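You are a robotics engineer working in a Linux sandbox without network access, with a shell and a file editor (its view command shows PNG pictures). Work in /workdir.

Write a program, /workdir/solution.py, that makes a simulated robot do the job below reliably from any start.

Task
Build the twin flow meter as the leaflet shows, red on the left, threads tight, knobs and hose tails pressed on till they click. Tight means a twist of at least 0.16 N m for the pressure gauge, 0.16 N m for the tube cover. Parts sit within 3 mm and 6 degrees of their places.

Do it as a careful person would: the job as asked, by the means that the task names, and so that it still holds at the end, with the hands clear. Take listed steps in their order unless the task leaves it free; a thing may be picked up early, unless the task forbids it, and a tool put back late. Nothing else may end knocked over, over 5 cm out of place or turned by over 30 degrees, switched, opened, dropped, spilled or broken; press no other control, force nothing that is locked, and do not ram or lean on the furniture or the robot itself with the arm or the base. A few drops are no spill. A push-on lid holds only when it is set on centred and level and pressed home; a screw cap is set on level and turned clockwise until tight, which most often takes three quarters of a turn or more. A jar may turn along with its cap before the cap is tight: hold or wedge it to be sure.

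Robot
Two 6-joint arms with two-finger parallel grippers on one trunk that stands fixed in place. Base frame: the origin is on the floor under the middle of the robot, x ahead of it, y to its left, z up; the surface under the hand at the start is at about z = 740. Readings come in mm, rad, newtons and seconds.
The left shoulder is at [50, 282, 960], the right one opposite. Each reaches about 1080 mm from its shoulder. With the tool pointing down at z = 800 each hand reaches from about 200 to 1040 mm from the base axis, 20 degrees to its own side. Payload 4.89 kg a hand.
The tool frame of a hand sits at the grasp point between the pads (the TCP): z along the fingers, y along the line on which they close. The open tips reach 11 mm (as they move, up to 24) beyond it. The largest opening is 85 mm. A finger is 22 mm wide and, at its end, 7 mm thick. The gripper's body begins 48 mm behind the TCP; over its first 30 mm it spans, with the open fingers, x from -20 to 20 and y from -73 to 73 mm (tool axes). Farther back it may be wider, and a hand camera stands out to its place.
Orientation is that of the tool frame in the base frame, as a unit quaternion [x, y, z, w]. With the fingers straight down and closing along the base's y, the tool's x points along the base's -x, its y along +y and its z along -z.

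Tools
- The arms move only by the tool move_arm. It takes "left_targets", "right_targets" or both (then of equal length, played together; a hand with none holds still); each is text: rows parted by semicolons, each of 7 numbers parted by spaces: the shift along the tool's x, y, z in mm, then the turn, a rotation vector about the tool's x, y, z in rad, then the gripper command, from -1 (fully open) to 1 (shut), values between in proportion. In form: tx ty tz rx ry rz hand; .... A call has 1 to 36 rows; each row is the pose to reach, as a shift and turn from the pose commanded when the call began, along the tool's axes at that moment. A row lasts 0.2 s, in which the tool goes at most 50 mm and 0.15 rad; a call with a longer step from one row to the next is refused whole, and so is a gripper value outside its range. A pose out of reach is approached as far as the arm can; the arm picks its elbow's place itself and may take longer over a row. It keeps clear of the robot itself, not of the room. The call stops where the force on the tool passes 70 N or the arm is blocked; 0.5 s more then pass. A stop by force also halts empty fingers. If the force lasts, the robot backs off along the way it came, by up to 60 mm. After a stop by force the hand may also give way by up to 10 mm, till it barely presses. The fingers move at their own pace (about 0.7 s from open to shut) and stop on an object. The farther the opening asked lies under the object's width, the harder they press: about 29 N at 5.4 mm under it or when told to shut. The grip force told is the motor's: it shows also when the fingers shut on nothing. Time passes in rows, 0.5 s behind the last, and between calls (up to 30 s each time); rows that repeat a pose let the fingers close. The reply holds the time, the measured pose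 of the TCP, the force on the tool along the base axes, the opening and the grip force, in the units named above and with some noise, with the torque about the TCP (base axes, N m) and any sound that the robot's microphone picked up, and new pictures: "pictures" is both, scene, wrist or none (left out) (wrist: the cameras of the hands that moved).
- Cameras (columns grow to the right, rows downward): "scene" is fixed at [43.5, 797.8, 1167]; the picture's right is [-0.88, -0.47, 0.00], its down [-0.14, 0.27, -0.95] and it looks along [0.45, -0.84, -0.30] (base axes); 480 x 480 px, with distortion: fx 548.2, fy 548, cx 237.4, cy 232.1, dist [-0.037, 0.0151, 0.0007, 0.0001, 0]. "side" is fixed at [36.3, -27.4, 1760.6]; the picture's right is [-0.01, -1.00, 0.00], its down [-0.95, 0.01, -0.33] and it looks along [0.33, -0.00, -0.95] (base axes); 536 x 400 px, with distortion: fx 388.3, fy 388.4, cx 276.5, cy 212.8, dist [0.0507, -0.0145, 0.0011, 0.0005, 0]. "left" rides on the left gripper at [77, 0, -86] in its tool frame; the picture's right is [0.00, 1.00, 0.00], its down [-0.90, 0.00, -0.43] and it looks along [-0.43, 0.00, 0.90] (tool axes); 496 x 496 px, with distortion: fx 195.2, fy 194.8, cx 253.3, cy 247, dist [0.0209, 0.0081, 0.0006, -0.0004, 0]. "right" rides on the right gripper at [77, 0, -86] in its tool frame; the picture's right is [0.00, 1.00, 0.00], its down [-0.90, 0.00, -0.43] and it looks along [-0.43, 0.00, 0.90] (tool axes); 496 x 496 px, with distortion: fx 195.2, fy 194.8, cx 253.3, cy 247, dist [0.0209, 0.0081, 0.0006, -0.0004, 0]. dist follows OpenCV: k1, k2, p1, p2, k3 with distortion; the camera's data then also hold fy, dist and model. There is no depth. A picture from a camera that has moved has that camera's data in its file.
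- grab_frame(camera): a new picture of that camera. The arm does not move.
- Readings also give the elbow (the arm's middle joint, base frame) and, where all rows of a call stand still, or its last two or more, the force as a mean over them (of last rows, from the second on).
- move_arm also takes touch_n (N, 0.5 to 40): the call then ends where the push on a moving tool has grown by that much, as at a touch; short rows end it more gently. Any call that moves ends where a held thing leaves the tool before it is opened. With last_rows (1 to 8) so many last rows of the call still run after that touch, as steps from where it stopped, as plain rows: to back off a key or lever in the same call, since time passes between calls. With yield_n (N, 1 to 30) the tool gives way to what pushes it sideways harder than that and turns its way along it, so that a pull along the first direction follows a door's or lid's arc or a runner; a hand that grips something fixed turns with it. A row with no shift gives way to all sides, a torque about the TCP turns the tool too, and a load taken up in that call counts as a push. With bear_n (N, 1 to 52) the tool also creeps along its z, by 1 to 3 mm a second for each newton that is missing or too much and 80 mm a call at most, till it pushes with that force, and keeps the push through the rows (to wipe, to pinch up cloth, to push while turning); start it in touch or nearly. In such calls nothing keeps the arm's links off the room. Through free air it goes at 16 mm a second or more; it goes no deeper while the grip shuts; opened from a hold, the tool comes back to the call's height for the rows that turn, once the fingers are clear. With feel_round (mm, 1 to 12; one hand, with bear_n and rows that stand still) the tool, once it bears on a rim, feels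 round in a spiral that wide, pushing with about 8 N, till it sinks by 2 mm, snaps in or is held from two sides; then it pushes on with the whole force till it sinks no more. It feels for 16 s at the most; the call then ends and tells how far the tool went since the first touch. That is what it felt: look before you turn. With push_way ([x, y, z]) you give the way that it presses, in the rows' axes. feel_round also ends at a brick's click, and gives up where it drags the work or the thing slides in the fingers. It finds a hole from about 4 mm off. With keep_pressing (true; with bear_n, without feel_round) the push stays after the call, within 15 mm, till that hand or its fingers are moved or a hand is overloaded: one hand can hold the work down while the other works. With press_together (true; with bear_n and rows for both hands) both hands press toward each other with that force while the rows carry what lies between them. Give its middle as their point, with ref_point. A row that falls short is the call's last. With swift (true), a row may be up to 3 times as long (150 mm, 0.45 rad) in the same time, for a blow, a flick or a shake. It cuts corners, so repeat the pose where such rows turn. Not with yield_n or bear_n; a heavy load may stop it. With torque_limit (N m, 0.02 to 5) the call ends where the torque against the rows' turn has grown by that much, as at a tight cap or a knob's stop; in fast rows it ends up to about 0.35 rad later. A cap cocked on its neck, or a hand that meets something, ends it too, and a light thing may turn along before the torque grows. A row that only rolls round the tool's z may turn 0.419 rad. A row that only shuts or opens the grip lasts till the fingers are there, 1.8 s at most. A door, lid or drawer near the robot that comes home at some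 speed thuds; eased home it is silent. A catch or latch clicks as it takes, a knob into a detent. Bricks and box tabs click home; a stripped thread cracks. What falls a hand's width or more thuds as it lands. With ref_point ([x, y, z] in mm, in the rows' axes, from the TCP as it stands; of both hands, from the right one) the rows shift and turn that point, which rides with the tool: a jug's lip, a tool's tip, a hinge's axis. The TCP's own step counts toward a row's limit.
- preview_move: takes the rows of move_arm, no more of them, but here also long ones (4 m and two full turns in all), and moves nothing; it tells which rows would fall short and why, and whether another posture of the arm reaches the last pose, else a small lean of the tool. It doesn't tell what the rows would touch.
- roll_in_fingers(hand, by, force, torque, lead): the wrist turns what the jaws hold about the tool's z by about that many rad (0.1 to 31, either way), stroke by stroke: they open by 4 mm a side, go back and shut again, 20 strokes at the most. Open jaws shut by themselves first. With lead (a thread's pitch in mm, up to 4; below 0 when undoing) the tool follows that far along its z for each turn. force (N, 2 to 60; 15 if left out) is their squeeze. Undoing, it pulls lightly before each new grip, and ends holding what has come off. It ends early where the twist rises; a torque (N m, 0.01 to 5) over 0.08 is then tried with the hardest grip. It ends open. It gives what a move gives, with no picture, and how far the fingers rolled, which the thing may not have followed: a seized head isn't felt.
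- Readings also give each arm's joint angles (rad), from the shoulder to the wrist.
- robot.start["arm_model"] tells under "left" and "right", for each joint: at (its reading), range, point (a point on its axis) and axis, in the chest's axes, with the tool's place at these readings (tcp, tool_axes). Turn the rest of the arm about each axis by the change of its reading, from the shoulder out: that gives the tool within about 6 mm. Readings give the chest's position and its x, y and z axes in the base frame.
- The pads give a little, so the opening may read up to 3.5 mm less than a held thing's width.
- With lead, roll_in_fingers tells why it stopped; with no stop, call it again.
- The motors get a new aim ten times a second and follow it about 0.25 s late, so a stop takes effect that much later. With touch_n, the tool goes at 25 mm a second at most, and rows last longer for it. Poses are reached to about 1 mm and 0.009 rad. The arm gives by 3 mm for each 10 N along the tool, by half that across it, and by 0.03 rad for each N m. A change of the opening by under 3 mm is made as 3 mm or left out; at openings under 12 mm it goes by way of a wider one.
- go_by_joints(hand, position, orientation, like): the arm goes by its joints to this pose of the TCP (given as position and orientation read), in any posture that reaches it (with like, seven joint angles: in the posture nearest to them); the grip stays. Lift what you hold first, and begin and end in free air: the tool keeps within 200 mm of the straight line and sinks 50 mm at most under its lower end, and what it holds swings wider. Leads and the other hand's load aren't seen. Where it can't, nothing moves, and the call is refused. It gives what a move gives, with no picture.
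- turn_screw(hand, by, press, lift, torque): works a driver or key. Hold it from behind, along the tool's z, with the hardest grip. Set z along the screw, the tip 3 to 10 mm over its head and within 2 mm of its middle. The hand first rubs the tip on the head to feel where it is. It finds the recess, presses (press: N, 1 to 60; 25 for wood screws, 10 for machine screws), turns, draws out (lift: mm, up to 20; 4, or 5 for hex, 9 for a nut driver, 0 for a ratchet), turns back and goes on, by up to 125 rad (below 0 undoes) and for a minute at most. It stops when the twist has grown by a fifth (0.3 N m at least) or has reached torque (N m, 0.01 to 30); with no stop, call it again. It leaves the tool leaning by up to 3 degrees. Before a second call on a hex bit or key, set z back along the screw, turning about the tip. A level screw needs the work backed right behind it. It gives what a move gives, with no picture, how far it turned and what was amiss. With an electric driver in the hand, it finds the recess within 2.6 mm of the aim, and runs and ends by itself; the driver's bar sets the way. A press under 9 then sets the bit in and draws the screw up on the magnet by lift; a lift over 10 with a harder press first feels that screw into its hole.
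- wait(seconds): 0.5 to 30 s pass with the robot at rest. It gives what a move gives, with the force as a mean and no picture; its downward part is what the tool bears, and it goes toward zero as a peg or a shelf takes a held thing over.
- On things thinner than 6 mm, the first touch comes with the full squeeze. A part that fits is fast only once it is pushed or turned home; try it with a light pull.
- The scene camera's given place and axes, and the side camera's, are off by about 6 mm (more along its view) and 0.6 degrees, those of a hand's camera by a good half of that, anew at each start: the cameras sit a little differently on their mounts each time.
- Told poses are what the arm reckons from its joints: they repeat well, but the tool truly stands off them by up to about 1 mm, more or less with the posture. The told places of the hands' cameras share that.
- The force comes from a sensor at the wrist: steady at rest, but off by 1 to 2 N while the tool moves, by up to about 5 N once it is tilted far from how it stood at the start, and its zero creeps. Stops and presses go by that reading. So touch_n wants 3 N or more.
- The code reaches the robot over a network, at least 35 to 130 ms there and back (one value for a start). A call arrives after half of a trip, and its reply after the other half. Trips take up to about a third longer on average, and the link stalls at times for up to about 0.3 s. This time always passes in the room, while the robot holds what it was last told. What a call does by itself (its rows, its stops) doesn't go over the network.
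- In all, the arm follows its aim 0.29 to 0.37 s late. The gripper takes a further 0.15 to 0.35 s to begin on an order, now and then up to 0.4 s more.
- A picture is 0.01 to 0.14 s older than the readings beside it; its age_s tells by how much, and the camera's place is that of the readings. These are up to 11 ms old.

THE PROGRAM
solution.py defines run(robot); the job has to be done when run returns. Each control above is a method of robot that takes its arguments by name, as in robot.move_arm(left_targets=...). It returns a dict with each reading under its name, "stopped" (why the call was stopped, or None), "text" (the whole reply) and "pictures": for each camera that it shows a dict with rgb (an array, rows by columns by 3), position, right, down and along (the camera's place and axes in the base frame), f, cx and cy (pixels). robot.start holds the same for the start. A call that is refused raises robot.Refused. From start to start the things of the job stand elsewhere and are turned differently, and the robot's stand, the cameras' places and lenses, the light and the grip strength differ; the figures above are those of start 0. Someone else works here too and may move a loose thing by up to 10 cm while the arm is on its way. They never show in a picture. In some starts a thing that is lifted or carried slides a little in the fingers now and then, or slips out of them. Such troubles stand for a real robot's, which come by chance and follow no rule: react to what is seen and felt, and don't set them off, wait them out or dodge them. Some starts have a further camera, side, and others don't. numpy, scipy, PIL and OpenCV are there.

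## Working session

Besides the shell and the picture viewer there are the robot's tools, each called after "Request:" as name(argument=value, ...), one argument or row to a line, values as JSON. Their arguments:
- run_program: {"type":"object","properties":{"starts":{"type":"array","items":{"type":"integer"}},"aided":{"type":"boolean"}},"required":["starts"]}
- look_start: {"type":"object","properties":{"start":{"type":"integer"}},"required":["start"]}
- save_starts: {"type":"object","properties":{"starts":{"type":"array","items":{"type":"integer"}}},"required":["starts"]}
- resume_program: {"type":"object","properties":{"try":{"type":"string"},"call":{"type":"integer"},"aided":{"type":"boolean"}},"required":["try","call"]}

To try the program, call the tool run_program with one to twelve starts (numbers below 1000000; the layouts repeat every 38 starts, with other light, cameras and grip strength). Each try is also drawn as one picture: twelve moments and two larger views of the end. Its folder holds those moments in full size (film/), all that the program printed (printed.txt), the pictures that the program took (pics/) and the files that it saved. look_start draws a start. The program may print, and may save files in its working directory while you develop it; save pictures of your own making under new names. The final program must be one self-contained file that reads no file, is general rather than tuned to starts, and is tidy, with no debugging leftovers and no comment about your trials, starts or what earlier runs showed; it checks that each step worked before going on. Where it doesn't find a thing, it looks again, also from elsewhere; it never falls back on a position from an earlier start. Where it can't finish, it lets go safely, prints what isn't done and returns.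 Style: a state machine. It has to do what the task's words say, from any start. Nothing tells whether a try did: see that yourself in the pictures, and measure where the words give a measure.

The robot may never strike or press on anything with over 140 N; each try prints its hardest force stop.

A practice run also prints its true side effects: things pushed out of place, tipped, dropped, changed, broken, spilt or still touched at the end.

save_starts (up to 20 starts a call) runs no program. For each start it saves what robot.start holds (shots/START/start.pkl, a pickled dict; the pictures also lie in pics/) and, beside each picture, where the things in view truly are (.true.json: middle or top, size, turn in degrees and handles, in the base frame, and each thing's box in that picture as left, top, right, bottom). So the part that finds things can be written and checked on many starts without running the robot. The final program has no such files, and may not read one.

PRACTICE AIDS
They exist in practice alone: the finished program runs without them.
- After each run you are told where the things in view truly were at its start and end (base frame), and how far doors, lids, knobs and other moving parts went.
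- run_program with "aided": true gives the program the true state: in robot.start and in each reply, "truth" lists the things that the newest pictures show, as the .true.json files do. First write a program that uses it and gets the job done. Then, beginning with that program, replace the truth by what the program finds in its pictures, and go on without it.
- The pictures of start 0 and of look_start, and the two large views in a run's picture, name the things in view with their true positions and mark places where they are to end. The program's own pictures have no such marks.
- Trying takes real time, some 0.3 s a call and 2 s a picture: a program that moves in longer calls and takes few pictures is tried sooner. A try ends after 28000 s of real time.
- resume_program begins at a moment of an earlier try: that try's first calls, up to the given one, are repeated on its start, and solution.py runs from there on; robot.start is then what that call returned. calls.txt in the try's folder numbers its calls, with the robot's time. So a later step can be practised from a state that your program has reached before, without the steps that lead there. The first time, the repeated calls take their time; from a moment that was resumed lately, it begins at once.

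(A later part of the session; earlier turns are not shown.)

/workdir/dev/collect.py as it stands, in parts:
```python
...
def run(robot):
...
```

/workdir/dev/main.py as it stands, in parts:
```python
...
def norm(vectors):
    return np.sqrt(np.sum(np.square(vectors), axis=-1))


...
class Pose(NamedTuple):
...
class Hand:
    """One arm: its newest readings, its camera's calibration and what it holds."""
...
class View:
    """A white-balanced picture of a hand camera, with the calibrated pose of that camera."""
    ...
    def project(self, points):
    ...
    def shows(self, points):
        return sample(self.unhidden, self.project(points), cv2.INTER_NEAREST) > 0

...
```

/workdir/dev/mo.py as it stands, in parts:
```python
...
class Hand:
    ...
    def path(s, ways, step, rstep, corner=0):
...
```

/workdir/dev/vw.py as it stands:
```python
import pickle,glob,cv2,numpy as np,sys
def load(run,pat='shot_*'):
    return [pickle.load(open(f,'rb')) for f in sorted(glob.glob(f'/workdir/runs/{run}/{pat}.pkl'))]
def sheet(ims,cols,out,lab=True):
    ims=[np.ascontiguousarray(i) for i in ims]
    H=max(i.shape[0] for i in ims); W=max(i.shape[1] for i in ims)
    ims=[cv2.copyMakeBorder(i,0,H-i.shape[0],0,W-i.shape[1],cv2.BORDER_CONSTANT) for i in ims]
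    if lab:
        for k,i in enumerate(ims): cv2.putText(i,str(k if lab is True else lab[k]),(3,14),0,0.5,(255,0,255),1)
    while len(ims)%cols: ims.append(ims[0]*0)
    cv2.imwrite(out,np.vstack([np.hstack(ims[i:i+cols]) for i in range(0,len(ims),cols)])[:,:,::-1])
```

Request:
run_program(
  starts=[152,153,154,155,156,160,161,162,163,164,166,167],
  aided=true,
)

```text
start 152: the program ran to its end; ended at 86 s after 84 calls; force stops 0; side effects: none; picture: runs/011_start152/film.png
truly, at the start (base frame, mm): sintered filter middle [298.0, 166.0, 749.0], turned -59.0 degrees; flow tube middle [448.0, 60.0, 792.0], turned -90.0 degrees; red float middle [211.0, -204.0, 749.0], turned -134.0 degrees; flow tube middle [448.0, -160.0, 792.0], turned -90.0 degrees; green float middle [262.0, 120.0, 759.0], turned -111.0 degrees; pressure gauge middle [451.0, 4.0, 771.0], turned -7.0 degrees; tube cover middle [440.0, 125.0, 801.0], turned -90.0 degrees; red valve knob middle [317.0, -209.0, 759.0], turned -118.0 degrees; hose tail middle [354.0, 97.0, 758.0], turned 136.0 degrees; tube cover middle [235.0, -68.0, 768.0], turned 26.0 degrees; green valve knob middle [238.0, 8.0, 759.0], turned 107.0 degrees; hose tail middle [437.0, -96.0, 758.0], turned -70.0 degrees; light wall switch middle [686.0, 70.0, 1148.0], turned to 8.0 degrees (shut -8.0, open 8.0); wire liner middle [440.0, 280.0, 794.0], turned -90.0 degrees; push-on nozzle middle [430.0, 210.0, 780.0], turned -90.0 degrees; wire drive leaflet middle [593.0, -484.0, 873.0], turned -90.0 degrees
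truly, at the end (base frame, mm): sintered filter middle [298.0, 166.0, 749.0], turned -59.0 degrees; flow tube middle [448.0, 60.0, 792.0], turned -90.0 degrees; red float middle [211.0, -204.0, 749.0], turned -134.0 degrees; flow tube middle [448.0, -160.0, 792.0], turned -90.0 degrees; green float middle [262.0, 120.0, 759.0], turned -111.0 degrees; pressure gauge middle [451.0, 4.0, 771.0], turned -7.0 degrees; tube cover middle [440.0, 125.0, 801.0], turned -90.0 degrees; red valve knob middle [317.0, -209.0, 759.0], turned -118.0 degrees; hose tail middle [354.0, 97.0, 758.0], turned 136.0 degrees; tube cover middle [235.0, -68.0, 768.0], turned 26.0 degrees; green valve knob middle [238.0, 8.0, 759.0], turned 107.0 degrees; hose tail middle [437.0, -96.0, 758.0], turned -70.0 degrees; new drive roll middle [300.0, -311.0, 757.0], turned -73.0 degrees; new drive roll middle [390.0, -311.0, 757.0], turned -56.0 degrees; flow meter block middle [330.0, -50.0, 783.0], turned -90.0 degrees; retaining knob middle [323.0, -423.0, 836.0], turned -90.0 degrees
truly, parts that move: light wall switch turns from -8 (shut) to 8 (open) degrees: 8 at the start, 8 to 8 on the way, 8 at the end

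start 153: the program ran to its end; ended at 96 s after 88 calls; force stops 0; side effects: none; picture: runs/011_start153/film.png
truly, at the start (base frame, mm): sintered filter middle [279.0, 148.0, 749.0], turned -150.0 degrees; flow tube middle [498.0, 210.0, 792.0], turned -90.0 degrees; red float middle [295.0, 55.0, 759.0], turned -91.0 degrees; flow tube middle [498.0, -10.0, 792.0], turned -90.0 degrees; green float middle [457.0, 405.0, 759.0], turned -134.0 degrees; pressure gauge middle [498.0, 47.0, 771.0], turned -42.0 degrees; tube cover middle [490.0, 275.0, 801.0], turned -90.0 degrees; red valve knob middle [276.0, 18.0, 755.0], turned 178.0 degrees; hose tail middle [376.0, 256.0, 758.0], turned 51.0 degrees; tube cover middle [490.0, -75.0, 801.0], turned -90.0 degrees; green valve knob middle [273.0, 208.0, 754.0], turned -138.0 degrees; hose tail middle [398.0, -48.0, 758.0], turned 112.0 degrees; push-on nozzle middle [480.0, 360.0, 780.0], turned -90.0 degrees; wire liner middle [490.0, 430.0, 794.0], turned -90.0 degrees; light wall switch middle [736.0, 220.0, 1148.0], turned to 8.0 degrees (shut -8.0, open 8.0); flow meter leaflet middle [642.0, 100.0, 873.0], turned -90.0 degrees
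truly, at the end (base frame, mm): sintered filter middle [279.0, 148.0, 749.0], turned -150.0 degrees; flow tube middle [498.0, 210.0, 792.0], turned -90.0 degrees; red float middle [295.0, 55.0, 759.0], turned -91.0 degrees; flow tube middle [498.0, -10.0, 792.0], turned -90.0 degrees; green float middle [457.0, 405.0, 759.0], turned -134.0 degrees; pressure gauge middle [498.0, 47.0, 771.0], turned -42.0 degrees; tube cover middle [490.0, 275.0, 801.0], turned -90.0 degrees; red valve knob middle [276.0, 18.0, 755.0], turned 178.0 degrees; hose tail middle [376.0, 256.0, 758.0], turned 51.0 degrees; tube cover middle [490.0, -75.0, 801.0], turned -90.0 degrees; green valve knob middle [273.0, 208.0, 754.0], turned -138.0 degrees; hose tail middle [398.0, -48.0, 758.0], turned 112.0 degrees; new drive roll middle [440.0, -161.0, 757.0], turned -56.0 degrees; new drive roll middle [350.0, -161.0, 757.0], turned -73.0 degrees; retaining knob middle [373.0, -273.0, 836.0], turned -90.0 degrees; flow meter leaflet middle [642.0, 100.0, 873.0], turned -90.0 degrees
truly, parts that move: light wall switch turns from -8 (shut) to 8 (open) degrees: 8 at the start, 8 to 8 on the way, 8 at the end

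start 154: the program ran to its end; ended at 83 s after 84 calls; force stops 0; side effects: none; picture: runs/011_start154/film.png
truly, at the start (base frame, mm): sintered filter middle [373.0, 221.0, 759.0], turned 66.0 degrees; flow tube middle [448.0, 160.0, 792.0], turned -90.0 degrees; red float middle [224.0, -63.0, 749.0], turned -78.0 degrees; flow tube middle [448.0, -60.0, 792.0], turned -90.0 degrees; green float middle [232.0, 266.0, 749.0], turned 44.0 degrees; pressure gauge middle [437.0, 16.0, 771.0], turned 7.0 degrees; tube cover middle [440.0, 225.0, 801.0], turned -90.0 degrees; red valve knob middle [296.0, -116.0, 759.0], turned 118.0 degrees; hose tail middle [378.0, 268.0, 754.0], turned 151.0 degrees; tube cover middle [440.0, -125.0, 801.0], turned -90.0 degrees; green valve knob middle [311.0, 187.0, 759.0], turned -105.0 degrees; hose tail middle [358.0, -110.0, 758.0], turned -23.0 degrees; flow meter leaflet middle [592.0, 50.0, 873.0], turned -90.0 degrees; wire drive leaflet middle [592.0, -385.0, 873.0], turned -90.0 degrees; torch leaflet middle [592.0, 485.0, 873.0], turned -90.0 degrees; wire liner middle [440.0, 380.0, 794.0], turned -90.0 degrees
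truly, at the end (base frame, mm): sintered filter middle [373.0, 221.0, 759.0], turned 66.0 degrees; flow tube middle [448.0, 160.0, 792.0], turned -90.0 degrees; red float middle [224.0, -63.0, 749.0], turned -78.0 degrees; flow tube middle [448.0, -60.0, 792.0], turned -90.0 degrees; green float middle [232.0, 266.0, 749.0], turned 44.0 degrees; pressure gauge middle [437.0, 16.0, 771.0], turned 7.0 degrees; tube cover middle [440.0, 225.0, 801.0], turned -90.0 degrees; red valve knob middle [296.0, -116.0, 759.0], turned 118.0 degrees; hose tail middle [378.0, 268.0, 754.0], turned 151.0 degrees; tube cover middle [440.0, -125.0, 801.0], turned -90.0 degrees; green valve knob middle [311.0, 187.0, 759.0], turned -105.0 degrees; hose tail middle [358.0, -110.0, 758.0], turned -23.0 degrees; new drive roll middle [390.0, -211.0, 757.0], turned -56.0 degrees; new drive roll middle [300.0, -211.0, 757.0], turned -73.0 degrees; retaining knob middle [323.0, -323.0, 836.0], turned -90.0 degrees; flow meter leaflet middle [592.0, 50.0, 873.0], turned -90.0 degrees

start 155: the program ran to its end; ended at 85 s after 88 calls; force stops 0; side effects: none; picture: runs/011_start155/film.png
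truly, at the start (base frame, mm): sintered filter middle [357.0, 161.0, 759.0], turned 100.0 degrees; flow tube middle [498.0, 110.0, 792.0], turned -90.0 degrees; red float middle [287.0, -188.0, 759.0], turned -169.0 degrees; flow tube middle [498.0, -110.0, 792.0], turned -90.0 degrees; green float middle [361.0, 224.0, 749.0], turned 102.0 degrees; pressure gauge middle [495.0, -50.0, 771.0], turned 137.0 degrees; tube cover middle [433.0, 189.0, 768.0], turned 134.0 degrees; red valve knob middle [352.0, -187.0, 759.0], turned -133.0 degrees; hose tail middle [519.0, 181.0, 758.0], turned 87.0 degrees; tube cover middle [447.0, -174.0, 769.0], turned -125.0 degrees; green valve knob middle [302.0, 162.0, 759.0], turned 179.0 degrees; hose tail middle [391.0, -135.0, 758.0], turned 169.0 degrees; room light switch middle [736.0, 320.0, 1148.0], turned to 8.0 degrees (shut -8.0, open 8.0); light wall switch middle [736.0, 120.0, 1148.0], turned to 8.0 degrees (shut -8.0, open 8.0); wire drive leaflet middle [642.0, -435.0, 873.0], turned -90.0 degrees; wire liner middle [490.0, 330.0, 794.0], turned -90.0 degrees
truly, at the end (base frame, mm): sintered filter middle [357.0, 161.0, 759.0], turned 100.0 degrees; flow tube middle [498.0, 110.0, 792.0], turned -90.0 degrees; red float middle [287.0, -188.0, 759.0], turned -169.0 degrees; flow tube middle [498.0, -110.0, 792.0], turned -90.0 degrees; green float middle [361.0, 224.0, 749.0], turned 102.0 degrees; pressure gauge middle [495.0, -50.0, 771.0], turned 137.0 degrees; tube cover middle [433.0, 189.0, 768.0], turned 134.0 degrees; red valve knob middle [352.0, -187.0, 759.0], turned -133.0 degrees; hose tail middle [519.0, 181.0, 758.0], turned 87.0 degrees; tube cover middle [447.0, -174.0, 769.0], turned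 -125.0 degrees; green valve knob middle [302.0, 162.0, 759.0], turned 179.0 degrees; hose tail middle [391.0, -135.0, 758.0], turned 169.0 degrees; new drive roll middle [350.0, -261.0, 757.0], turned -73.0 degrees; new drive roll middle [440.0, -261.0, 757.0], turned -56.0 degrees; retaining knob middle [373.0, -373.0, 836.0], turned -90.0 degrees; rusty drive roll middle [373.0, -373.0, 815.0], turned -90.0 degrees
truly, parts that move: room light switch turns from -8 (shut) to 8 (open) degrees: 8 at the start, 8 to 8 on the way, 8 at the end; light wall switch turns from -8 (shut) to 8 (open) degrees: 8 at the start, 8 to 8 on the way, 8 at the end

start 156: the program ran to its end; ended at 87 s after 88 calls; force stops 0; side effects: none; picture: runs/011_start156/film.png
truly, at the start (base frame, mm): sintered filter middle [359.0, 172.0, 759.0], turned -92.0 degrees; flow tube middle [498.0, 110.0, 792.0], turned -90.0 degrees; red float middle [345.0, -133.0, 759.0], turned 160.0 degrees; flow tube middle [498.0, -110.0, 792.0], turned -90.0 degrees; green float middle [452.0, 214.0, 749.0], turned 132.0 degrees; pressure gauge middle [492.0, -24.0, 771.0], turned 163.0 degrees; tube cover middle [306.0, 193.0, 768.0], turned -104.0 degrees; red valve knob middle [271.0, -196.0, 749.0], turned -173.0 degrees; hose tail middle [452.0, 163.0, 758.0], turned 109.0 degrees; tube cover middle [490.0, -175.0, 801.0], turned -90.0 degrees; green valve knob middle [275.0, 72.0, 754.0], turned -74.0 degrees; hose tail middle [399.0, -159.0, 758.0], turned 62.0 degrees; retaining knob middle [373.0, -373.0, 836.0], turned -90.0 degrees; rusty drive roll middle [373.0, -373.0, 815.0], turned -90.0 degrees; new drive roll middle [440.0, -261.0, 757.0],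 turned -56.0 degrees; push-on nozzle middle [480.0, 260.0, 780.0], turned -90.0 degrees
truly, at the end (base frame, mm): sintered filter middle [359.0, 172.0, 759.0], turned -92.0 degrees; flow tube middle [498.0, 110.0, 792.0], turned -90.0 degrees; red float middle [345.0, -133.0, 759.0], turned 160.0 degrees; flow tube middle [498.0, -110.0, 792.0], turned -90.0 degrees; green float middle [452.0, 214.0, 749.0], turned 132.0 degrees; pressure gauge middle [492.0, -24.0, 771.0], turned 163.0 degrees; tube cover middle [306.0, 193.0, 768.0], turned -104.0 degrees; red valve knob middle [271.0, -196.0, 749.0], turned -173.0 degrees; hose tail middle [452.0, 163.0, 758.0], turned 109.0 degrees; tube cover middle [490.0, -175.0, 801.0], turned -90.0 degrees; green valve knob middle [275.0, 72.0, 754.0], turned -74.0 degrees; hose tail middle [399.0, -159.0, 758.0], turned 62.0 degrees; new drive roll middle [350.0, -261.0, 757.0], turned -73.0 degrees; retaining knob middle [373.0, -373.0, 836.0], turned -90.0 degrees; new drive roll middle [440.0, -261.0, 757.0], turned -56.0 degrees; rusty drive roll middle [373.0, -373.0, 815.0], turned -90.0 degrees

start 160: the program ran to its end; ended at 88 s after 88 calls; force stops 0; side effects: none; picture: runs/011_start160/film.png
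truly, at the start (base frame, mm): sintered filter middle [337.0, -216.0, 745.0], turned -2.0 degrees; flow tube middle [548.0, 110.0, 792.0], turned -90.0 degrees; red float middle [517.0, 51.0, 759.0], turned -169.0 degrees; flow tube middle [548.0, -110.0, 792.0], turned -90.0 degrees; green float middle [505.0, 319.0, 759.0], turned -52.0 degrees; pressure gauge middle [540.0, -36.0, 771.0], turned -145.0 degrees; tube cover middle [488.0, 198.0, 769.0], turned -66.0 degrees; red valve knob middle [339.0, -118.0, 759.0], turned -90.0 degrees; hose tail middle [465.0, 127.0, 758.0], turned 7.0 degrees; tube cover middle [558.0, -202.0, 769.0], turned 48.0 degrees; green valve knob middle [312.0, 245.0, 753.0], turned 71.0 degrees; hose tail middle [469.0, -170.0, 758.0], turned 8.0 degrees; retaining knob middle [423.0, -373.0, 836.0], turned -90.0 degrees; rusty drive roll middle [423.0, -373.0, 815.0], turned -90.0 degrees; retaining knob middle [423.0, -457.0, 836.0], turned -90.0 degrees; push-on nozzle middle [530.0, 260.0, 780.0], turned -90.0 degrees
truly, at the end (base frame, mm): sintered filter middle [337.0, -216.0, 745.0], turned -2.0 degrees; flow tube middle [548.0, 110.0, 792.0], turned -90.0 degrees; red float middle [517.0, 51.0, 759.0], turned -169.0 degrees; flow tube middle [548.0, -110.0, 792.0], turned -90.0 degrees; green float middle [505.0, 319.0, 759.0], turned -52.0 degrees; pressure gauge middle [540.0, -36.0, 771.0], turned -145.0 degrees; tube cover middle [488.0, 198.0, 769.0], turned -66.0 degrees; red valve knob middle [339.0, -118.0, 759.0], turned -90.0 degrees; hose tail middle [465.0, 127.0, 758.0], turned 7.0 degrees; tube cover middle [558.0, -202.0, 769.0], turned 48.0 degrees; green valve knob middle [312.0, 245.0, 753.0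], turned 71.0 degrees; hose tail middle [469.0, -170.0, 758.0], turned 8.0 degrees; new drive roll middle [400.0, -261.0, 757.0], turned -73.0 degrees; retaining knob middle [423.0, -373.0, 836.0], turned -90.0 degrees; rusty drive roll middle [423.0, -373.0, 815.0], turned -90.0 degrees; new drive roll middle [490.0, -261.0, 757.0], turned -56.0 degrees

start 161: the program ran to its end; ended at 83 s after 88 calls; force stops 0; side effects: none; picture: runs/011_start161/film.png
truly, at the start (base frame, mm): sintered filter middle [440.0, -166.0, 745.0], turned 3.0 degrees; flow tube middle [598.0, 160.0, 792.0], turned -90.0 degrees; red float middle [433.0, -107.0, 759.0], turned 34.0 degrees; flow tube middle [598.0, -60.0, 792.0], turned -90.0 degrees; green float middle [371.0, 52.0, 749.0], turned 9.0 degrees; pressure gauge middle [594.0, 13.0, 771.0], turned 115.0 degrees; tube cover middle [412.0, 232.0, 768.0], turned -111.0 degrees; red valve knob middle [490.0, -90.0, 759.0], turned 0.0 degrees; hose tail middle [526.0, 251.0, 758.0], turned 53.0 degrees; tube cover middle [590.0, -125.0, 801.0], turned -90.0 degrees; green valve knob middle [476.0, 193.0, 759.0], turned 177.0 degrees; hose tail middle [530.0, -93.0, 775.0], turned -90.0 degrees; room light switch middle [836.0, 370.0, 1148.0], turned to 8.0 degrees (shut -8.0, open 8.0); light wall switch middle [836.0, 170.0, 1148.0], turned to 8.0 degrees (shut -8.0, open 8.0); retaining knob middle [473.0, -323.0, 836.0], turned -90.0 degrees; rusty drive roll middle [473.0, -323.0, 815.0], turned -90.0 degrees
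truly, at the end (base frame, mm): sintered filter middle [440.0, -166.0, 745.0], turned 3.0 degrees; flow tube middle [598.0, 160.0, 792.0], turned -90.0 degrees; red float middle [433.0, -107.0, 759.0], turned 34.0 degrees; flow tube middle [598.0, -60.0, 792.0], turned -90.0 degrees; green float middle [371.0, 52.0, 749.0], turned 9.0 degrees; pressure gauge middle [594.0, 13.0, 771.0], turned 115.0 degrees; tube cover middle [412.0, 232.0, 768.0], turned -111.0 degrees; red valve knob middle [490.0, -90.0, 759.0], turned 0.0 degrees; hose tail middle [526.0, 251.0, 758.0], turned 53.0 degrees; tube cover middle [590.0, -125.0, 801.0], turned -90.0 degrees; green valve knob middle [476.0, 193.0, 759.0], turned 177.0 degrees; hose tail middle [530.0, -93.0, 775.0], turned -90.0 degrees; new drive roll middle [450.0, -211.0, 757.0], turned -73.0 degrees; new drive roll middle [540.0, -211.0, 757.0], turned -56.0 degrees; retaining knob middle [473.0, -323.0, 836.0], turned -90.0 degrees; rusty drive roll middle [473.0, -323.0, 815.0], turned -90.0 degrees
truly, parts that move: room light switch turns from -8 (shut) to 8 (open) degrees: 8 at the start, 8 to 8 on the way, 8 at the end; light wall switch turns from -8 (shut) to 8 (open) degrees: 8 at the start, 8 to 8 on the way, 8 at the end

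start 162: the program ran to its end; ended at 85 s after 84 calls; force stops 0; side effects: none; picture: runs/011_start162/film.png
truly, at the start (base frame, mm): sintered filter middle [278.0, 6.0, 749.0], turned -28.0 degrees; flow tube middle [498.0, 160.0, 792.0], turned -90.0 degrees; red float middle [510.0, -167.0, 745.0], turned -2.0 degrees; flow tube middle [498.0, -60.0, 792.0], turned -90.0 degrees; green float middle [265.0, 45.0, 745.0], turned 92.0 degrees; pressure gauge middle [495.0, 50.0, 775.0], turned -90.0 degrees; tube cover middle [349.0, 204.0, 769.0], turned -38.0 degrees; red valve knob middle [323.0, -92.0, 759.0], turned -179.0 degrees; hose tail middle [422.0, 267.0, 754.0], turned -170.0 degrees; tube cover middle [385.0, -142.0, 769.0], turned 0.0 degrees; green valve knob middle [287.0, 287.0, 759.0], turned -123.0 degrees; hose tail middle [430.0, -93.0, 775.0], turned -90.0 degrees; push-on nozzle middle [480.0, 310.0, 780.0], turned -90.0 degrees; wire liner middle [490.0, 380.0, 794.0], turned -90.0 degrees; light wall switch middle [736.0, 170.0, 1148.0], turned to 8.0 degrees (shut -8.0, open 8.0); flow meter leaflet middle [642.0, 50.0, 873.0], turned -90.0 degrees
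truly, at the end (base frame, mm): sintered filter middle [278.0, 6.0, 749.0], turned -28.0 degrees; flow tube middle [498.0, 160.0, 792.0], turned -90.0 degrees; red float middle [510.0, -167.0, 745.0], turned -2.0 degrees; flow tube middle [498.0, -60.0, 792.0], turned -90.0 degrees; green float middle [265.0, 45.0, 745.0], turned 92.0 degrees; pressure gauge middle [495.0, 50.0, 775.0], turned -90.0 degrees; tube cover middle [349.0, 204.0, 769.0], turned -38.0 degrees; red valve knob middle [323.0, -92.0, 759.0], turned -179.0 degrees; hose tail middle [422.0, 267.0, 754.0], turned -170.0 degrees; tube cover middle [385.0, -142.0, 769.0], turned 0.0 degrees; green valve knob middle [287.0, 287.0, 759.0], turned -123.0 degrees; hose tail middle [430.0, -93.0, 775.0], turned -90.0 degrees; new drive roll middle [440.0, -211.0, 757.0], turned -56.0 degrees; new drive roll middle [350.0, -211.0, 757.0], turned -73.0 degrees; retaining knob middle [373.0, -323.0, 836.0], turned -90.0 degrees; rusty drive roll middle [373.0, -323.0, 815.0], turned -90.0 degrees
truly, parts that move: light wall switch turns from -8 (shut) to 8 (open) degrees: 8 at the start, 8 to 8 on the way, 8 at the end

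start 163: the program ran to its end; ended at 87 s after 88 calls; force stops 0; side effects: none; picture: runs/011_start163/film.png
truly, at the start (base frame, mm): sintered filter middle [274.0, 90.0, 759.0], turned -22.0 degrees; flow tube middle [448.0, 60.0, 792.0], turned -90.0 degrees; red float middle [251.0, -62.0, 759.0], turned 128.0 degrees; flow tube middle [448.0, -160.0, 792.0], turned -90.0 degrees; green float middle [412.0, 13.0, 759.0], turned -167.0 degrees; pressure gauge middle [427.0, -72.0, 768.0], turned -61.0 degrees; tube cover middle [440.0, 125.0, 801.0], turned -90.0 degrees; red valve knob middle [291.0, -204.0, 759.0], turned -74.0 degrees; hose tail middle [330.0, 115.0, 758.0], turned -40.0 degrees; tube cover middle [440.0, -225.0, 801.0], turned -90.0 degrees; green valve knob middle [221.0, 147.0, 749.0], turned -30.0 degrees; hose tail middle [352.0, -210.0, 758.0], turned -81.0 degrees; wire liner middle [440.0, 280.0, 794.0], turned -90.0 degrees; push-on nozzle middle [430.0, 210.0, 780.0], turned -90.0 degrees; retaining knob middle [323.0, -423.0, 836.0], turned -90.0 degrees; torch leaflet middle [592.0, 385.0, 873.0], turned -90.0 degrees
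truly, at the end (base frame, mm): sintered filter middle [274.0, 90.0, 759.0], turned -22.0 degrees; flow tube middle [448.0, 60.0, 792.0], turned -90.0 degrees; red float middle [251.0, -62.0, 759.0], turned 128.0 degrees; flow tube middle [448.0, -160.0, 792.0], turned -90.0 degrees; green float middle [412.0, 13.0, 759.0], turned -167.0 degrees; pressure gauge middle [427.0, -72.0, 768.0], turned -61.0 degrees; tube cover middle [440.0, 125.0, 801.0], turned -90.0 degrees; red valve knob middle [291.0, -204.0, 759.0], turned -74.0 degrees; hose tail middle [330.0, 115.0, 758.0], turned -40.0 degrees; tube cover middle [440.0, -225.0, 801.0], turned -90.0 degrees; green valve knob middle [221.0, 147.0, 749.0], turned -30.0 degrees; hose tail middle [352.0, -210.0, 758.0], turned -81.0 degrees; new drive roll middle [390.0, -311.0, 757.0], turned -56.0 degrees; new drive roll middle [300.0, -311.0, 757.0], turned -73.0 degrees; retaining knob middle [323.0, -423.0, 836.0], turned -90.0 degrees; flow meter leaflet middle [592.0, -50.0, 873.0], turned -90.0 degrees

start 164: the program ran to its end; ended at 86 s after 88 calls; force stops 0; side effects: none; picture: runs/011_start164/film.png
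truly, at the start (base frame, mm): sintered filter middle [345.0, 130.0, 759.0], turned 85.0 degrees; flow tube middle [548.0, 210.0, 792.0], turned -90.0 degrees; red float middle [312.0, -115.0, 749.0], turned -115.0 degrees; flow tube middle [548.0, -10.0, 792.0], turned -90.0 degrees; green float middle [345.0, 173.0, 759.0], turned -10.0 degrees; pressure gauge middle [553.0, 43.0, 771.0], turned 180.0 degrees; tube cover middle [372.0, 252.0, 769.0], turned -20.0 degrees; red valve knob middle [394.0, -82.0, 759.0], turned -132.0 degrees; hose tail middle [511.0, 258.0, 758.0], turned -13.0 degrees; tube cover middle [540.0, -75.0, 801.0], turned -90.0 degrees; green valve knob middle [335.0, 319.0, 754.0], turned -116.0 degrees; hose tail middle [460.0, -96.0, 758.0], turned -35.0 degrees; wire liner middle [540.0, 430.0, 794.0], turned -90.0 degrees; room light switch middle [786.0, 420.0, 1148.0], turned to 8.0 degrees (shut -8.0, open 8.0); torch leaflet middle [692.0, 535.0, 873.0], turned -90.0 degrees; push-on nozzle middle [530.0, 360.0, 780.0], turned -90.0 degrees
truly, at the end (base frame, mm): sintered filter middle [345.0, 130.0, 759.0], turned 85.0 degrees; flow tube middle [548.0, 210.0, 792.0], turned -90.0 degrees; red float middle [312.0, -115.0, 749.0], turned -115.0 degrees; flow tube middle [548.0, -10.0, 792.0], turned -90.0 degrees; green float middle [345.0, 173.0, 759.0], turned -10.0 degrees; pressure gauge middle [553.0, 43.0, 771.0], turned 180.0 degrees; tube cover middle [372.0, 252.0, 769.0], turned -20.0 degrees; red valve knob middle [394.0, -82.0, 759.0], turned -132.0 degrees; hose tail middle [511.0, 258.0, 758.0], turned -13.0 degrees; tube cover middle [540.0, -75.0, 801.0], turned -90.0 degrees; green valve knob middle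 [335.0, 319.0, 754.0], turned -116.0 degrees; hose tail middle [460.0, -96.0, 758.0], turned -35.0 degrees; new drive roll middle [400.0, -161.0, 757.0], turned -73.0 degrees; retaining knob middle [423.0, -273.0, 836.0], turned -90.0 degrees; rusty drive roll middle [423.0, -273.0, 815.0], turned -90.0 degrees; new drive roll middle [490.0, -161.0, 757.0], turned -56.0 degrees
truly, parts that move: room light switch turns from -8 (shut) to 8 (open) degrees: 8 at the start, 8 to 8 on the way, 8 at the end

start 166: the program ran to its end; ended at 82 s after 88 calls; force stops 0; side effects: none; picture: runs/011_start166/film.png
truly, at the start (base frame, mm): sintered filter middle [409.0, 217.0, 745.0], turned 174.0 degrees; flow tube middle [448.0, 110.0, 792.0], turned -90.0 degrees; red float middle [392.0, -155.0, 759.0], turned 58.0 degrees; flow tube middle [448.0, -110.0, 792.0], turned -90.0 degrees; green float middle [467.0, 215.0, 749.0], turned 150.0 degrees; pressure gauge middle [445.0, 0.0, 775.0], turned -90.0 degrees; tube cover middle [440.0, 175.0, 801.0], turned -90.0 degrees; red valve knob middle [224.0, -83.0, 754.0], turned -146.0 degrees; hose tail middle [380.0, 170.0, 758.0], turned 28.0 degrees; tube cover middle [264.0, -162.0, 769.0], turned 163.0 degrees; green valve knob middle [223.0, 144.0, 754.0], turned 144.0 degrees; hose tail middle [413.0, -97.0, 758.0], turned -63.0 degrees; light wall switch middle [686.0, 120.0, 1148.0], turned to 8.0 degrees (shut -8.0, open 8.0); torch leaflet middle [592.0, 435.0, 873.0], turned -90.0 degrees; wire liner middle [440.0, 330.0, 794.0], turned -90.0 degrees; push-on nozzle middle [430.0, 260.0, 780.0], turned -90.0 degrees
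truly, at the end (base frame, mm): sintered filter middle [409.0, 217.0, 745.0], turned 174.0 degrees; flow tube middle [448.0, 110.0, 792.0], turned -90.0 degrees; red float middle [392.0, -155.0, 759.0], turned 58.0 degrees; flow tube middle [448.0, -110.0, 792.0], turned -90.0 degrees; green float middle [467.0, 215.0, 749.0], turned 150.0 degrees; pressure gauge middle [445.0, 0.0, 775.0], turned -90.0 degrees; tube cover middle [440.0, 175.0, 801.0], turned -90.0 degrees; red valve knob middle [224.0, -83.0, 754.0], turned -146.0 degrees; hose tail middle [380.0, 170.0, 758.0], turned 28.0 degrees; tube cover middle [264.0, -162.0, 769.0], turned 163.0 degrees; green valve knob middle [223.0, 144.0, 754.0], turned 144.0 degrees; hose tail middle [413.0, -97.0, 758.0], turned -63.0 degrees; new drive roll middle [300.0, -261.0, 757.0], turned -73.0 degrees; new drive roll middle [390.0, -261.0, 757.0], turned -56.0 degrees; flow meter block middle [330.0, 0.0, 783.0], turned -90.0 degrees; retaining knob middle [323.0, -373.0, 836.0], turned -90.0 degrees
truly, parts that move: light wall switch turns from -8 (shut) to 8 (open) degrees: 8 at the start, 8 to 8 on the way, 8 at the end

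start 167: the program ran to its end; ended at 94 s after 88 calls; force stops 0; side effects: none; picture: runs/011_start167/film.png
truly, at the start (base frame, mm): sintered filter middle [315.0, 68.0, 749.0], turned -72.0 degrees; flow tube middle [548.0, 160.0, 792.0], turned -90.0 degrees; red float middle [399.0, -162.0, 749.0], turned -91.0 degrees; flow tube middle [548.0, -60.0, 792.0], turned -90.0 degrees; green float middle [469.0, 241.0, 759.0], turned -146.0 degrees; pressure gauge middle [535.0, 99.0, 771.0], turned -62.0 degrees; tube cover middle [361.0, 295.0, 768.0], turned 151.0 degrees; red valve knob middle [328.0, -170.0, 754.0], turned -105.0 degrees; hose tail middle [411.0, 190.0, 758.0], turned 30.0 degrees; tube cover middle [540.0, -125.0, 801.0], turned -90.0 degrees; green valve knob middle [335.0, 207.0, 759.0], turned -16.0 degrees; hose tail middle [461.0, -118.0, 758.0], turned 1.0 degrees; light wall switch middle [786.0, 170.0, 1148.0], turned to 8.0 degrees (shut -8.0, open 8.0); torch leaflet middle [692.0, 485.0, 873.0], turned -90.0 degrees; new drive roll middle [490.0, -211.0, 757.0], turned -56.0 degrees; wire liner middle [540.0, 380.0, 794.0], turned -90.0 degrees
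truly, at the end (base frame, mm): sintered filter middle [315.0, 68.0, 749.0], turned -72.0 degrees; flow tube middle [548.0, 160.0, 792.0], turned -90.0 degrees; red float middle [399.0, -162.0, 749.0], turned -91.0 degrees; flow tube middle [548.0, -60.0, 792.0], turned -90.0 degrees; green float middle [469.0, 241.0, 759.0], turned -146.0 degrees; pressure gauge middle [535.0, 99.0, 771.0], turned -62.0 degrees; tube cover middle [361.0, 295.0, 768.0], turned 151.0 degrees; red valve knob middle [328.0, -170.0, 754.0], turned -105.0 degrees; hose tail middle [411.0, 190.0, 758.0], turned 30.0 degrees; tube cover middle [540.0, -125.0, 801.0], turned -90.0 degrees; green valve knob middle [335.0, 207.0, 759.0], turned -16.0 degrees; hose tail middle [461.0, -118.0, 758.0], turned 1.0 degrees; new drive roll middle [400.0, -211.0, 757.0], turned -73.0 degrees; retaining knob middle [423.0, -323.0, 836.0], turned -90.0 degrees; rusty drive roll middle [423.0, -323.0, 815.0], turned -90.0 degrees; new drive roll middle [490.0, -211.0, 757.0], turned -56.0 degrees
truly, parts that move: light wall switch turns from -8 (shut) to 8 (open) degrees: 8 at the start, 8 to 8 on the way, 8 at the end
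```

```bash
cd /workdir; cat > dev/data.py <<'E'
"offline data: views with the run's final calibration"
import pickle,glob,sys,cv2,numpy as np,json
sys.path.insert(0,'/workdir/dev')
import main as M
RUNS=sorted(glob.glob('/workdir/runs/01[01]_start*'))
def load(run):
    if not run.startswith('/'): run=[r for r in RUNS if r.endswith('start'+run)][0]
    d=pickle.load(open(run+'/data.pkl','rb')); d['run']=run; d['start']=int(run.split('start')[1])
    H={n:M.Hand(n,s) for n,s in (('left',1),('right',-1))}
    for n in H: H[n].mount=d['mount'][n]
    def view(s):
        h=H[s['hand']]; h.pose=M.Pose(s['p'],s['R']); h.width=s['width']
        rgb=s['rgb']
        if rgb.ndim<3: rgb=np.pad(cv2.imdecode(rgb,1),((0,96),(0,0),(0,0)))
        v=M.View(h,dict(s,rgb=rgb)); v.tag=s['tag']; return v
    d['hands']=H; d['view']=view
    d['views']=lambda *tags:[view(s) for s in d['shots'] if s['tag'] in tags]
    u=[t['centre'] for t in d['T'] if t['name']=='flow tube'][0]
    d['trueO']=np.array([u[0]-128,u[1]-110 if (u[1]-110)%50==0 else u[1]+110,786.])
    return d
if __name__=='__main__':
    for r in RUNS:
        d=load(r); print(d['start'],*[((d['block'][n][:3]-d['trueO']).round(1).tolist(),round(d['block'][n][3],2)) for n in ('left','right')],len(d['parts']),[l.split()[-2][:4] for l in open(r+'/log.txt') if l.startswith(('left','right')) and len(l.split()[-1])<6])
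E
python3 dev/data.py | sed 's/np.float64//g'
```

```text
31 ([-0.1, -0.7, -0.5], (-0.06)) ([0.5, 0.1, -0.7], (0.17)) 12 ['0.47', '0.88', '0.83', '0.88']
32 ([-0.7, 0.3, -0.6], (0.04)) ([-1.3, 0.8, -0.1], (-0.03)) 12 ['0.88', '0.89', '0.87', '0.88']
5 ([-0.1, -0.7, -0.3], (0.05)) ([1.0, -0.9, -0.3], (0.01)) 12 ['0.85', '0.89', '0.86', '0.88']
6 ([0.5, -0.1, -0.5], (-0.06)) ([0.2, 1.4, -0.6], (0.12)) 12 ['0.89', '0.87', '0.89', '0.88']
152 ([0.6, 0.7, -0.4], (0.23)) ([-1.4, 1.2, -0.4], (-0.14)) 12 ['0.87', '0.87', '0.87', '0.87']
153 ([0.3, -0.4, -0.4], (-0.0)) ([1.3, 0.8, -0.3], (-0.06)) 12 ['0.87', '0.86', '0.88', '0.85']
154 ([0.5, -0.2, -0.6], (0.1)) ([0.5, 0.9, -0.0], (-0.1)) 12 ['0.89', '0.89', '0.89', '0.88']
155 ([-0.3, -0.7, -0.8], (-0.1)) ([0.8, -0.1, -0.2], (0.11)) 12 ['0.86', '0.89', '0.87', '0.88']
156 ([-0.1, -0.9, -1.1], (0.08)) ([1.3, -0.0, 0.1], (-0.15)) 12 ['0.88', '0.87', '0.87', '0.87']
160 ([0.5, 0.4, -0.6], (0.16)) ([0.6, 1.4, -0.5], (0.12)) 12 ['0.88', '0.89', '0.88', '0.88']
161 ([-0.1, -0.4, -0.3], (0.02)) ([1.7, -5.6, -0.4], (0.19)) 12 ['0.88', '0.88', '0.80', '0.88']
162 ([-0.7, -0.0, -0.3], (-0.07)) ([-1.2, -0.6, -0.3], (-0.02)) 12 ['0.88', '0.85', '0.88', '0.85']
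163 ([-0.5, 0.5, -0.1], (0.12)) ([-0.5, -0.7, -0.4], (-0.18)) 12 ['0.85', '0.89', '0.86', '0.88']
164 ([-0.9, 0.1, -0.2], (0.11)) ([-0.6, -0.8, -0.3], (-0.11)) 12 ['0.89', '0.89', '0.88', '0.89']
166 ([0.3, -0.4, -0.3], (0.08)) ([1.1, 0.4, -0.6], (0.1)) 12 ['0.88', '0.90', '0.88', '0.89']
167 ([-0.5, -0.2, -0.9], (0.04)) ([0.4, 0.2, -0.5], (0.01)) 12 ['0.88', '0.88', '0.89', '0.88']
```

```bash
cd /workdir
ls runs/009_start121 runs/009_start121/pics | head -80; cat > /tmp/s.py <<'E'
import sys; sys.path.insert(0,'/workdir/dev')
from data import *; from vw import sheet
ims=[];lab=[]
for r in ('5','160','32','166','161','162'):
    d=load(r)
    for k,t in enumerate(d['parts']):
        if (t['tilt']>60 and ('knob' in t['name'] or 'filter' in t['name'])) or (r in('5','32') and 'tube' in t['name']):
            for v in d['views']('above%d'%k,'near%d'%k):
                c=v.project(np.array(t['centre'],float)); w=60 if 'tube' in t['name'] else 30
                im=cv2.getRectSubPix(np.clip(v.image,0,255).astype(np.uint8),(2*w,2*w),tuple(map(float,c)))
                ims.append(cv2.resize(im,(240,240),interpolation=cv2.INTER_CUBIC)); lab.append(r+t['name'][:8]+v.tag)
sheet(ims,7,'/tmp/a.png',lab)
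E
python3 /tmp/s.py
```

```text
runs/009_start121:
calls.txt
film
film.png
log.txt
pics
printed.txt
shot_001_left.pkl
shot_002_right.pkl
shot_003_left.pkl
shot_004_left.pkl
shot_005_right.pkl
shot_006_left.pkl
shot_007_left.pkl
shot_008_right.pkl
shot_009_left.pkl
shot_010_left.pkl
shot_011_right.pkl
shot_012_left.pkl
shot_013_left.pkl
shot_014_right.pkl
shot_015_left.pkl
shot_016_left.pkl
shot_017_right.pkl
shot_018_left.pkl
shot_019_left.pkl
shot_020_right.pkl
shot_021_left.pkl
solution.py

runs/009_start121/pics:
000_left.json
000_left.png
000_right.json
000_right.png
000_scene.json
000_scene.png
000_side.json
000_side.png
010_left.json
010_left.png
011_right.json
011_right.png
013_left.json
013_left.png
030_left.json
030_left.png
031_right.json
031_right.png
033_left.json
033_left.png
049_left.json
049_left.png
050_right.json
050_right.png
052_left.json
052_left.png
069_left.json
069_left.png
070_right.json
070_right.png
072_left.json
072_left.png
089_left.json
089_left.png
090_right.json
090_right.png
092_left.json
092_left.png
108_left.json
108_left.png
109_right.json
109_right.png
111_left.json
111_left.png
127_left.json
127_left.png
128_right.json
128_right.png
130_left.json
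```

View /tmp/a.png

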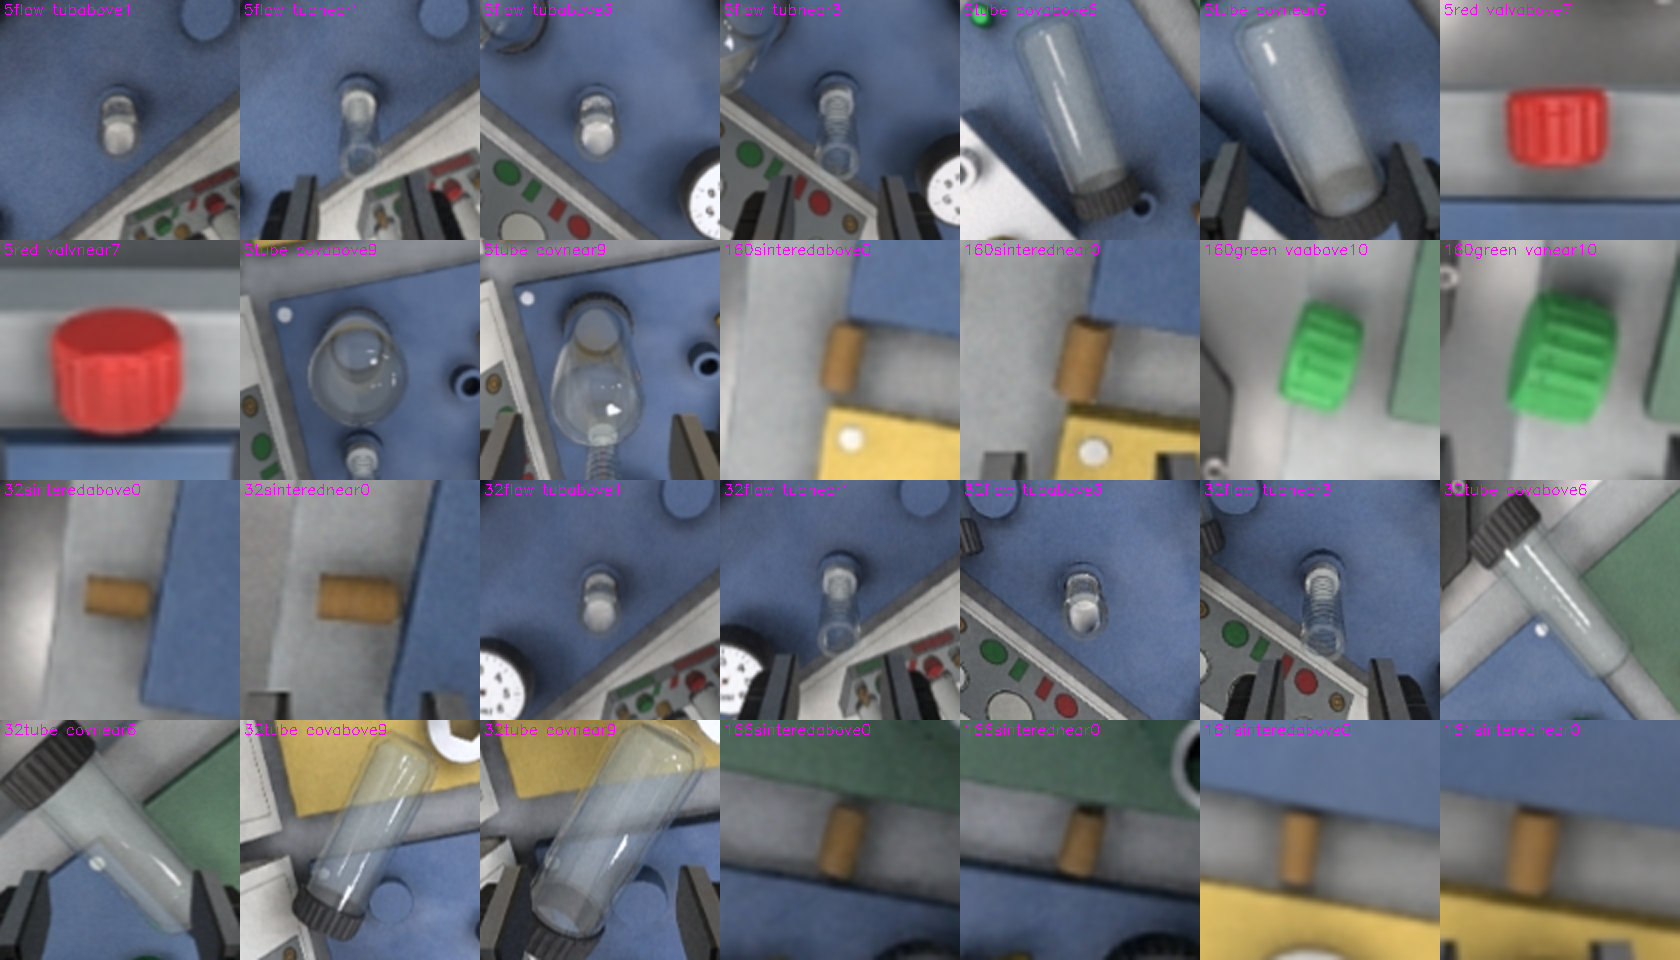

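```bash
cd /workdir && cat > /tmp/s.py <<'E'
import sys; sys.path.insert(0,'/workdir/dev')
from vw import *
S=load('009_start121')
ims=[cv2.resize(s['rgb'][130:350,143:363],(300,300),interpolation=cv2.INTER_CUBIC) for s in S]
sheet([ims[3*j+i] for i in range(2) for j in range(7)],7,'/tmp/a.png')
E
python3 /tmp/s.py; grep -n "121" -A25 runs/009_start121/solution.py | head -50
```

```text
53:    if S==121:
54-        h=R; zl,zr=np.array([0,-s,-s]),np.array([0,s,-s]); TL=np.array([420,60,900.]); RL=frame(zl,-zr); RR=frame(zr,zl); C=TL+[0,-43,66]
55-        back=(TL-zl*60+[0,200,0],RL)
56-        b.fly({L:[back]})
57-        for c,ztip,w,wo,zc in (([247,11],763,10,28,759),([344,146],763,11,28,759),([380,143],788,7,25,775),([219,-139],752,27,45,749),([445,0],784,50,70,775),([448,-110],822,18,35,792),([440,-175],835,36,55,801)):
58-            pick(h,c,ztip,w,wo,z=960); dz=ztip+tip(w)-zc
59-            b.fly({h:[(C-zr*dz,RR)]}); b.fly({L:[(TL,RL)]}); b.note(L); b.note(h); b.shot(L); b.shot(h)
60-            b.go(h,h.pos-zr*45); b.shot(L)
61-            b.fly({L:[back]})
62-            b.fly({h:[([*c,960],D)]}); b.go(h,[*c,ztip+tip(w)+25]); b.go(h,[*c,ztip+tip(w)],touch_n=5,step=5); leave(h,wo,960)
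```

View /tmp/a.png

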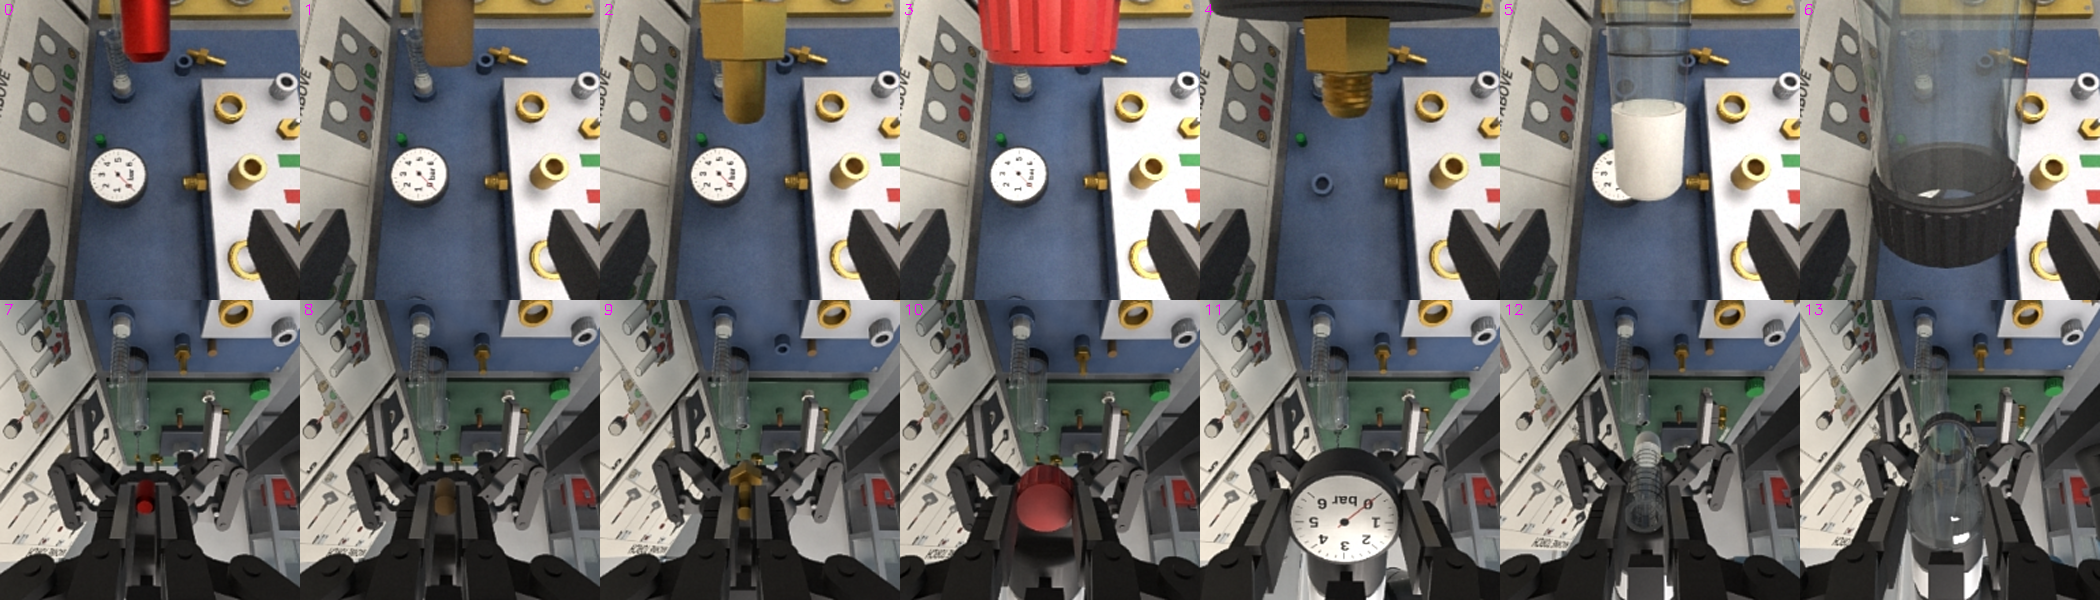

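```bash
cd /workdir && cat > /tmp/s.py <<'E'
import sys; sys.path.insert(0,'/workdir/dev')
from data import *; from vw import sheet
ims=[];lab=[]
for r in ('5','160'):
    d=load(r)
    for k,t in enumerate(d['parts']):
        if (t['tilt']>60 and ('knob' in t['name'])):
            c0=np.array(t['centre'],float)
            V=[v for v in map(d['view'],d['shots']) if v.shows(c0)]
            V.sort(key=lambda v:M.norm(v.place-c0))
            for v in V[:20]:
                c=v.project(c0); w=22
                im=cv2.getRectSubPix(np.clip(v.image,0,255).astype(np.uint8),(2*w,2*w),tuple(map(float,c)))
                ims.append(cv2.resize(im,(160,160),interpolation=cv2.INTER_CUBIC)); lab.append(str((v.place-c0).round().astype(int)))
sheet(ims,10,'/tmp/a.png',lab)
E
python3 /tmp/s.py
```

```text
(no output)
```

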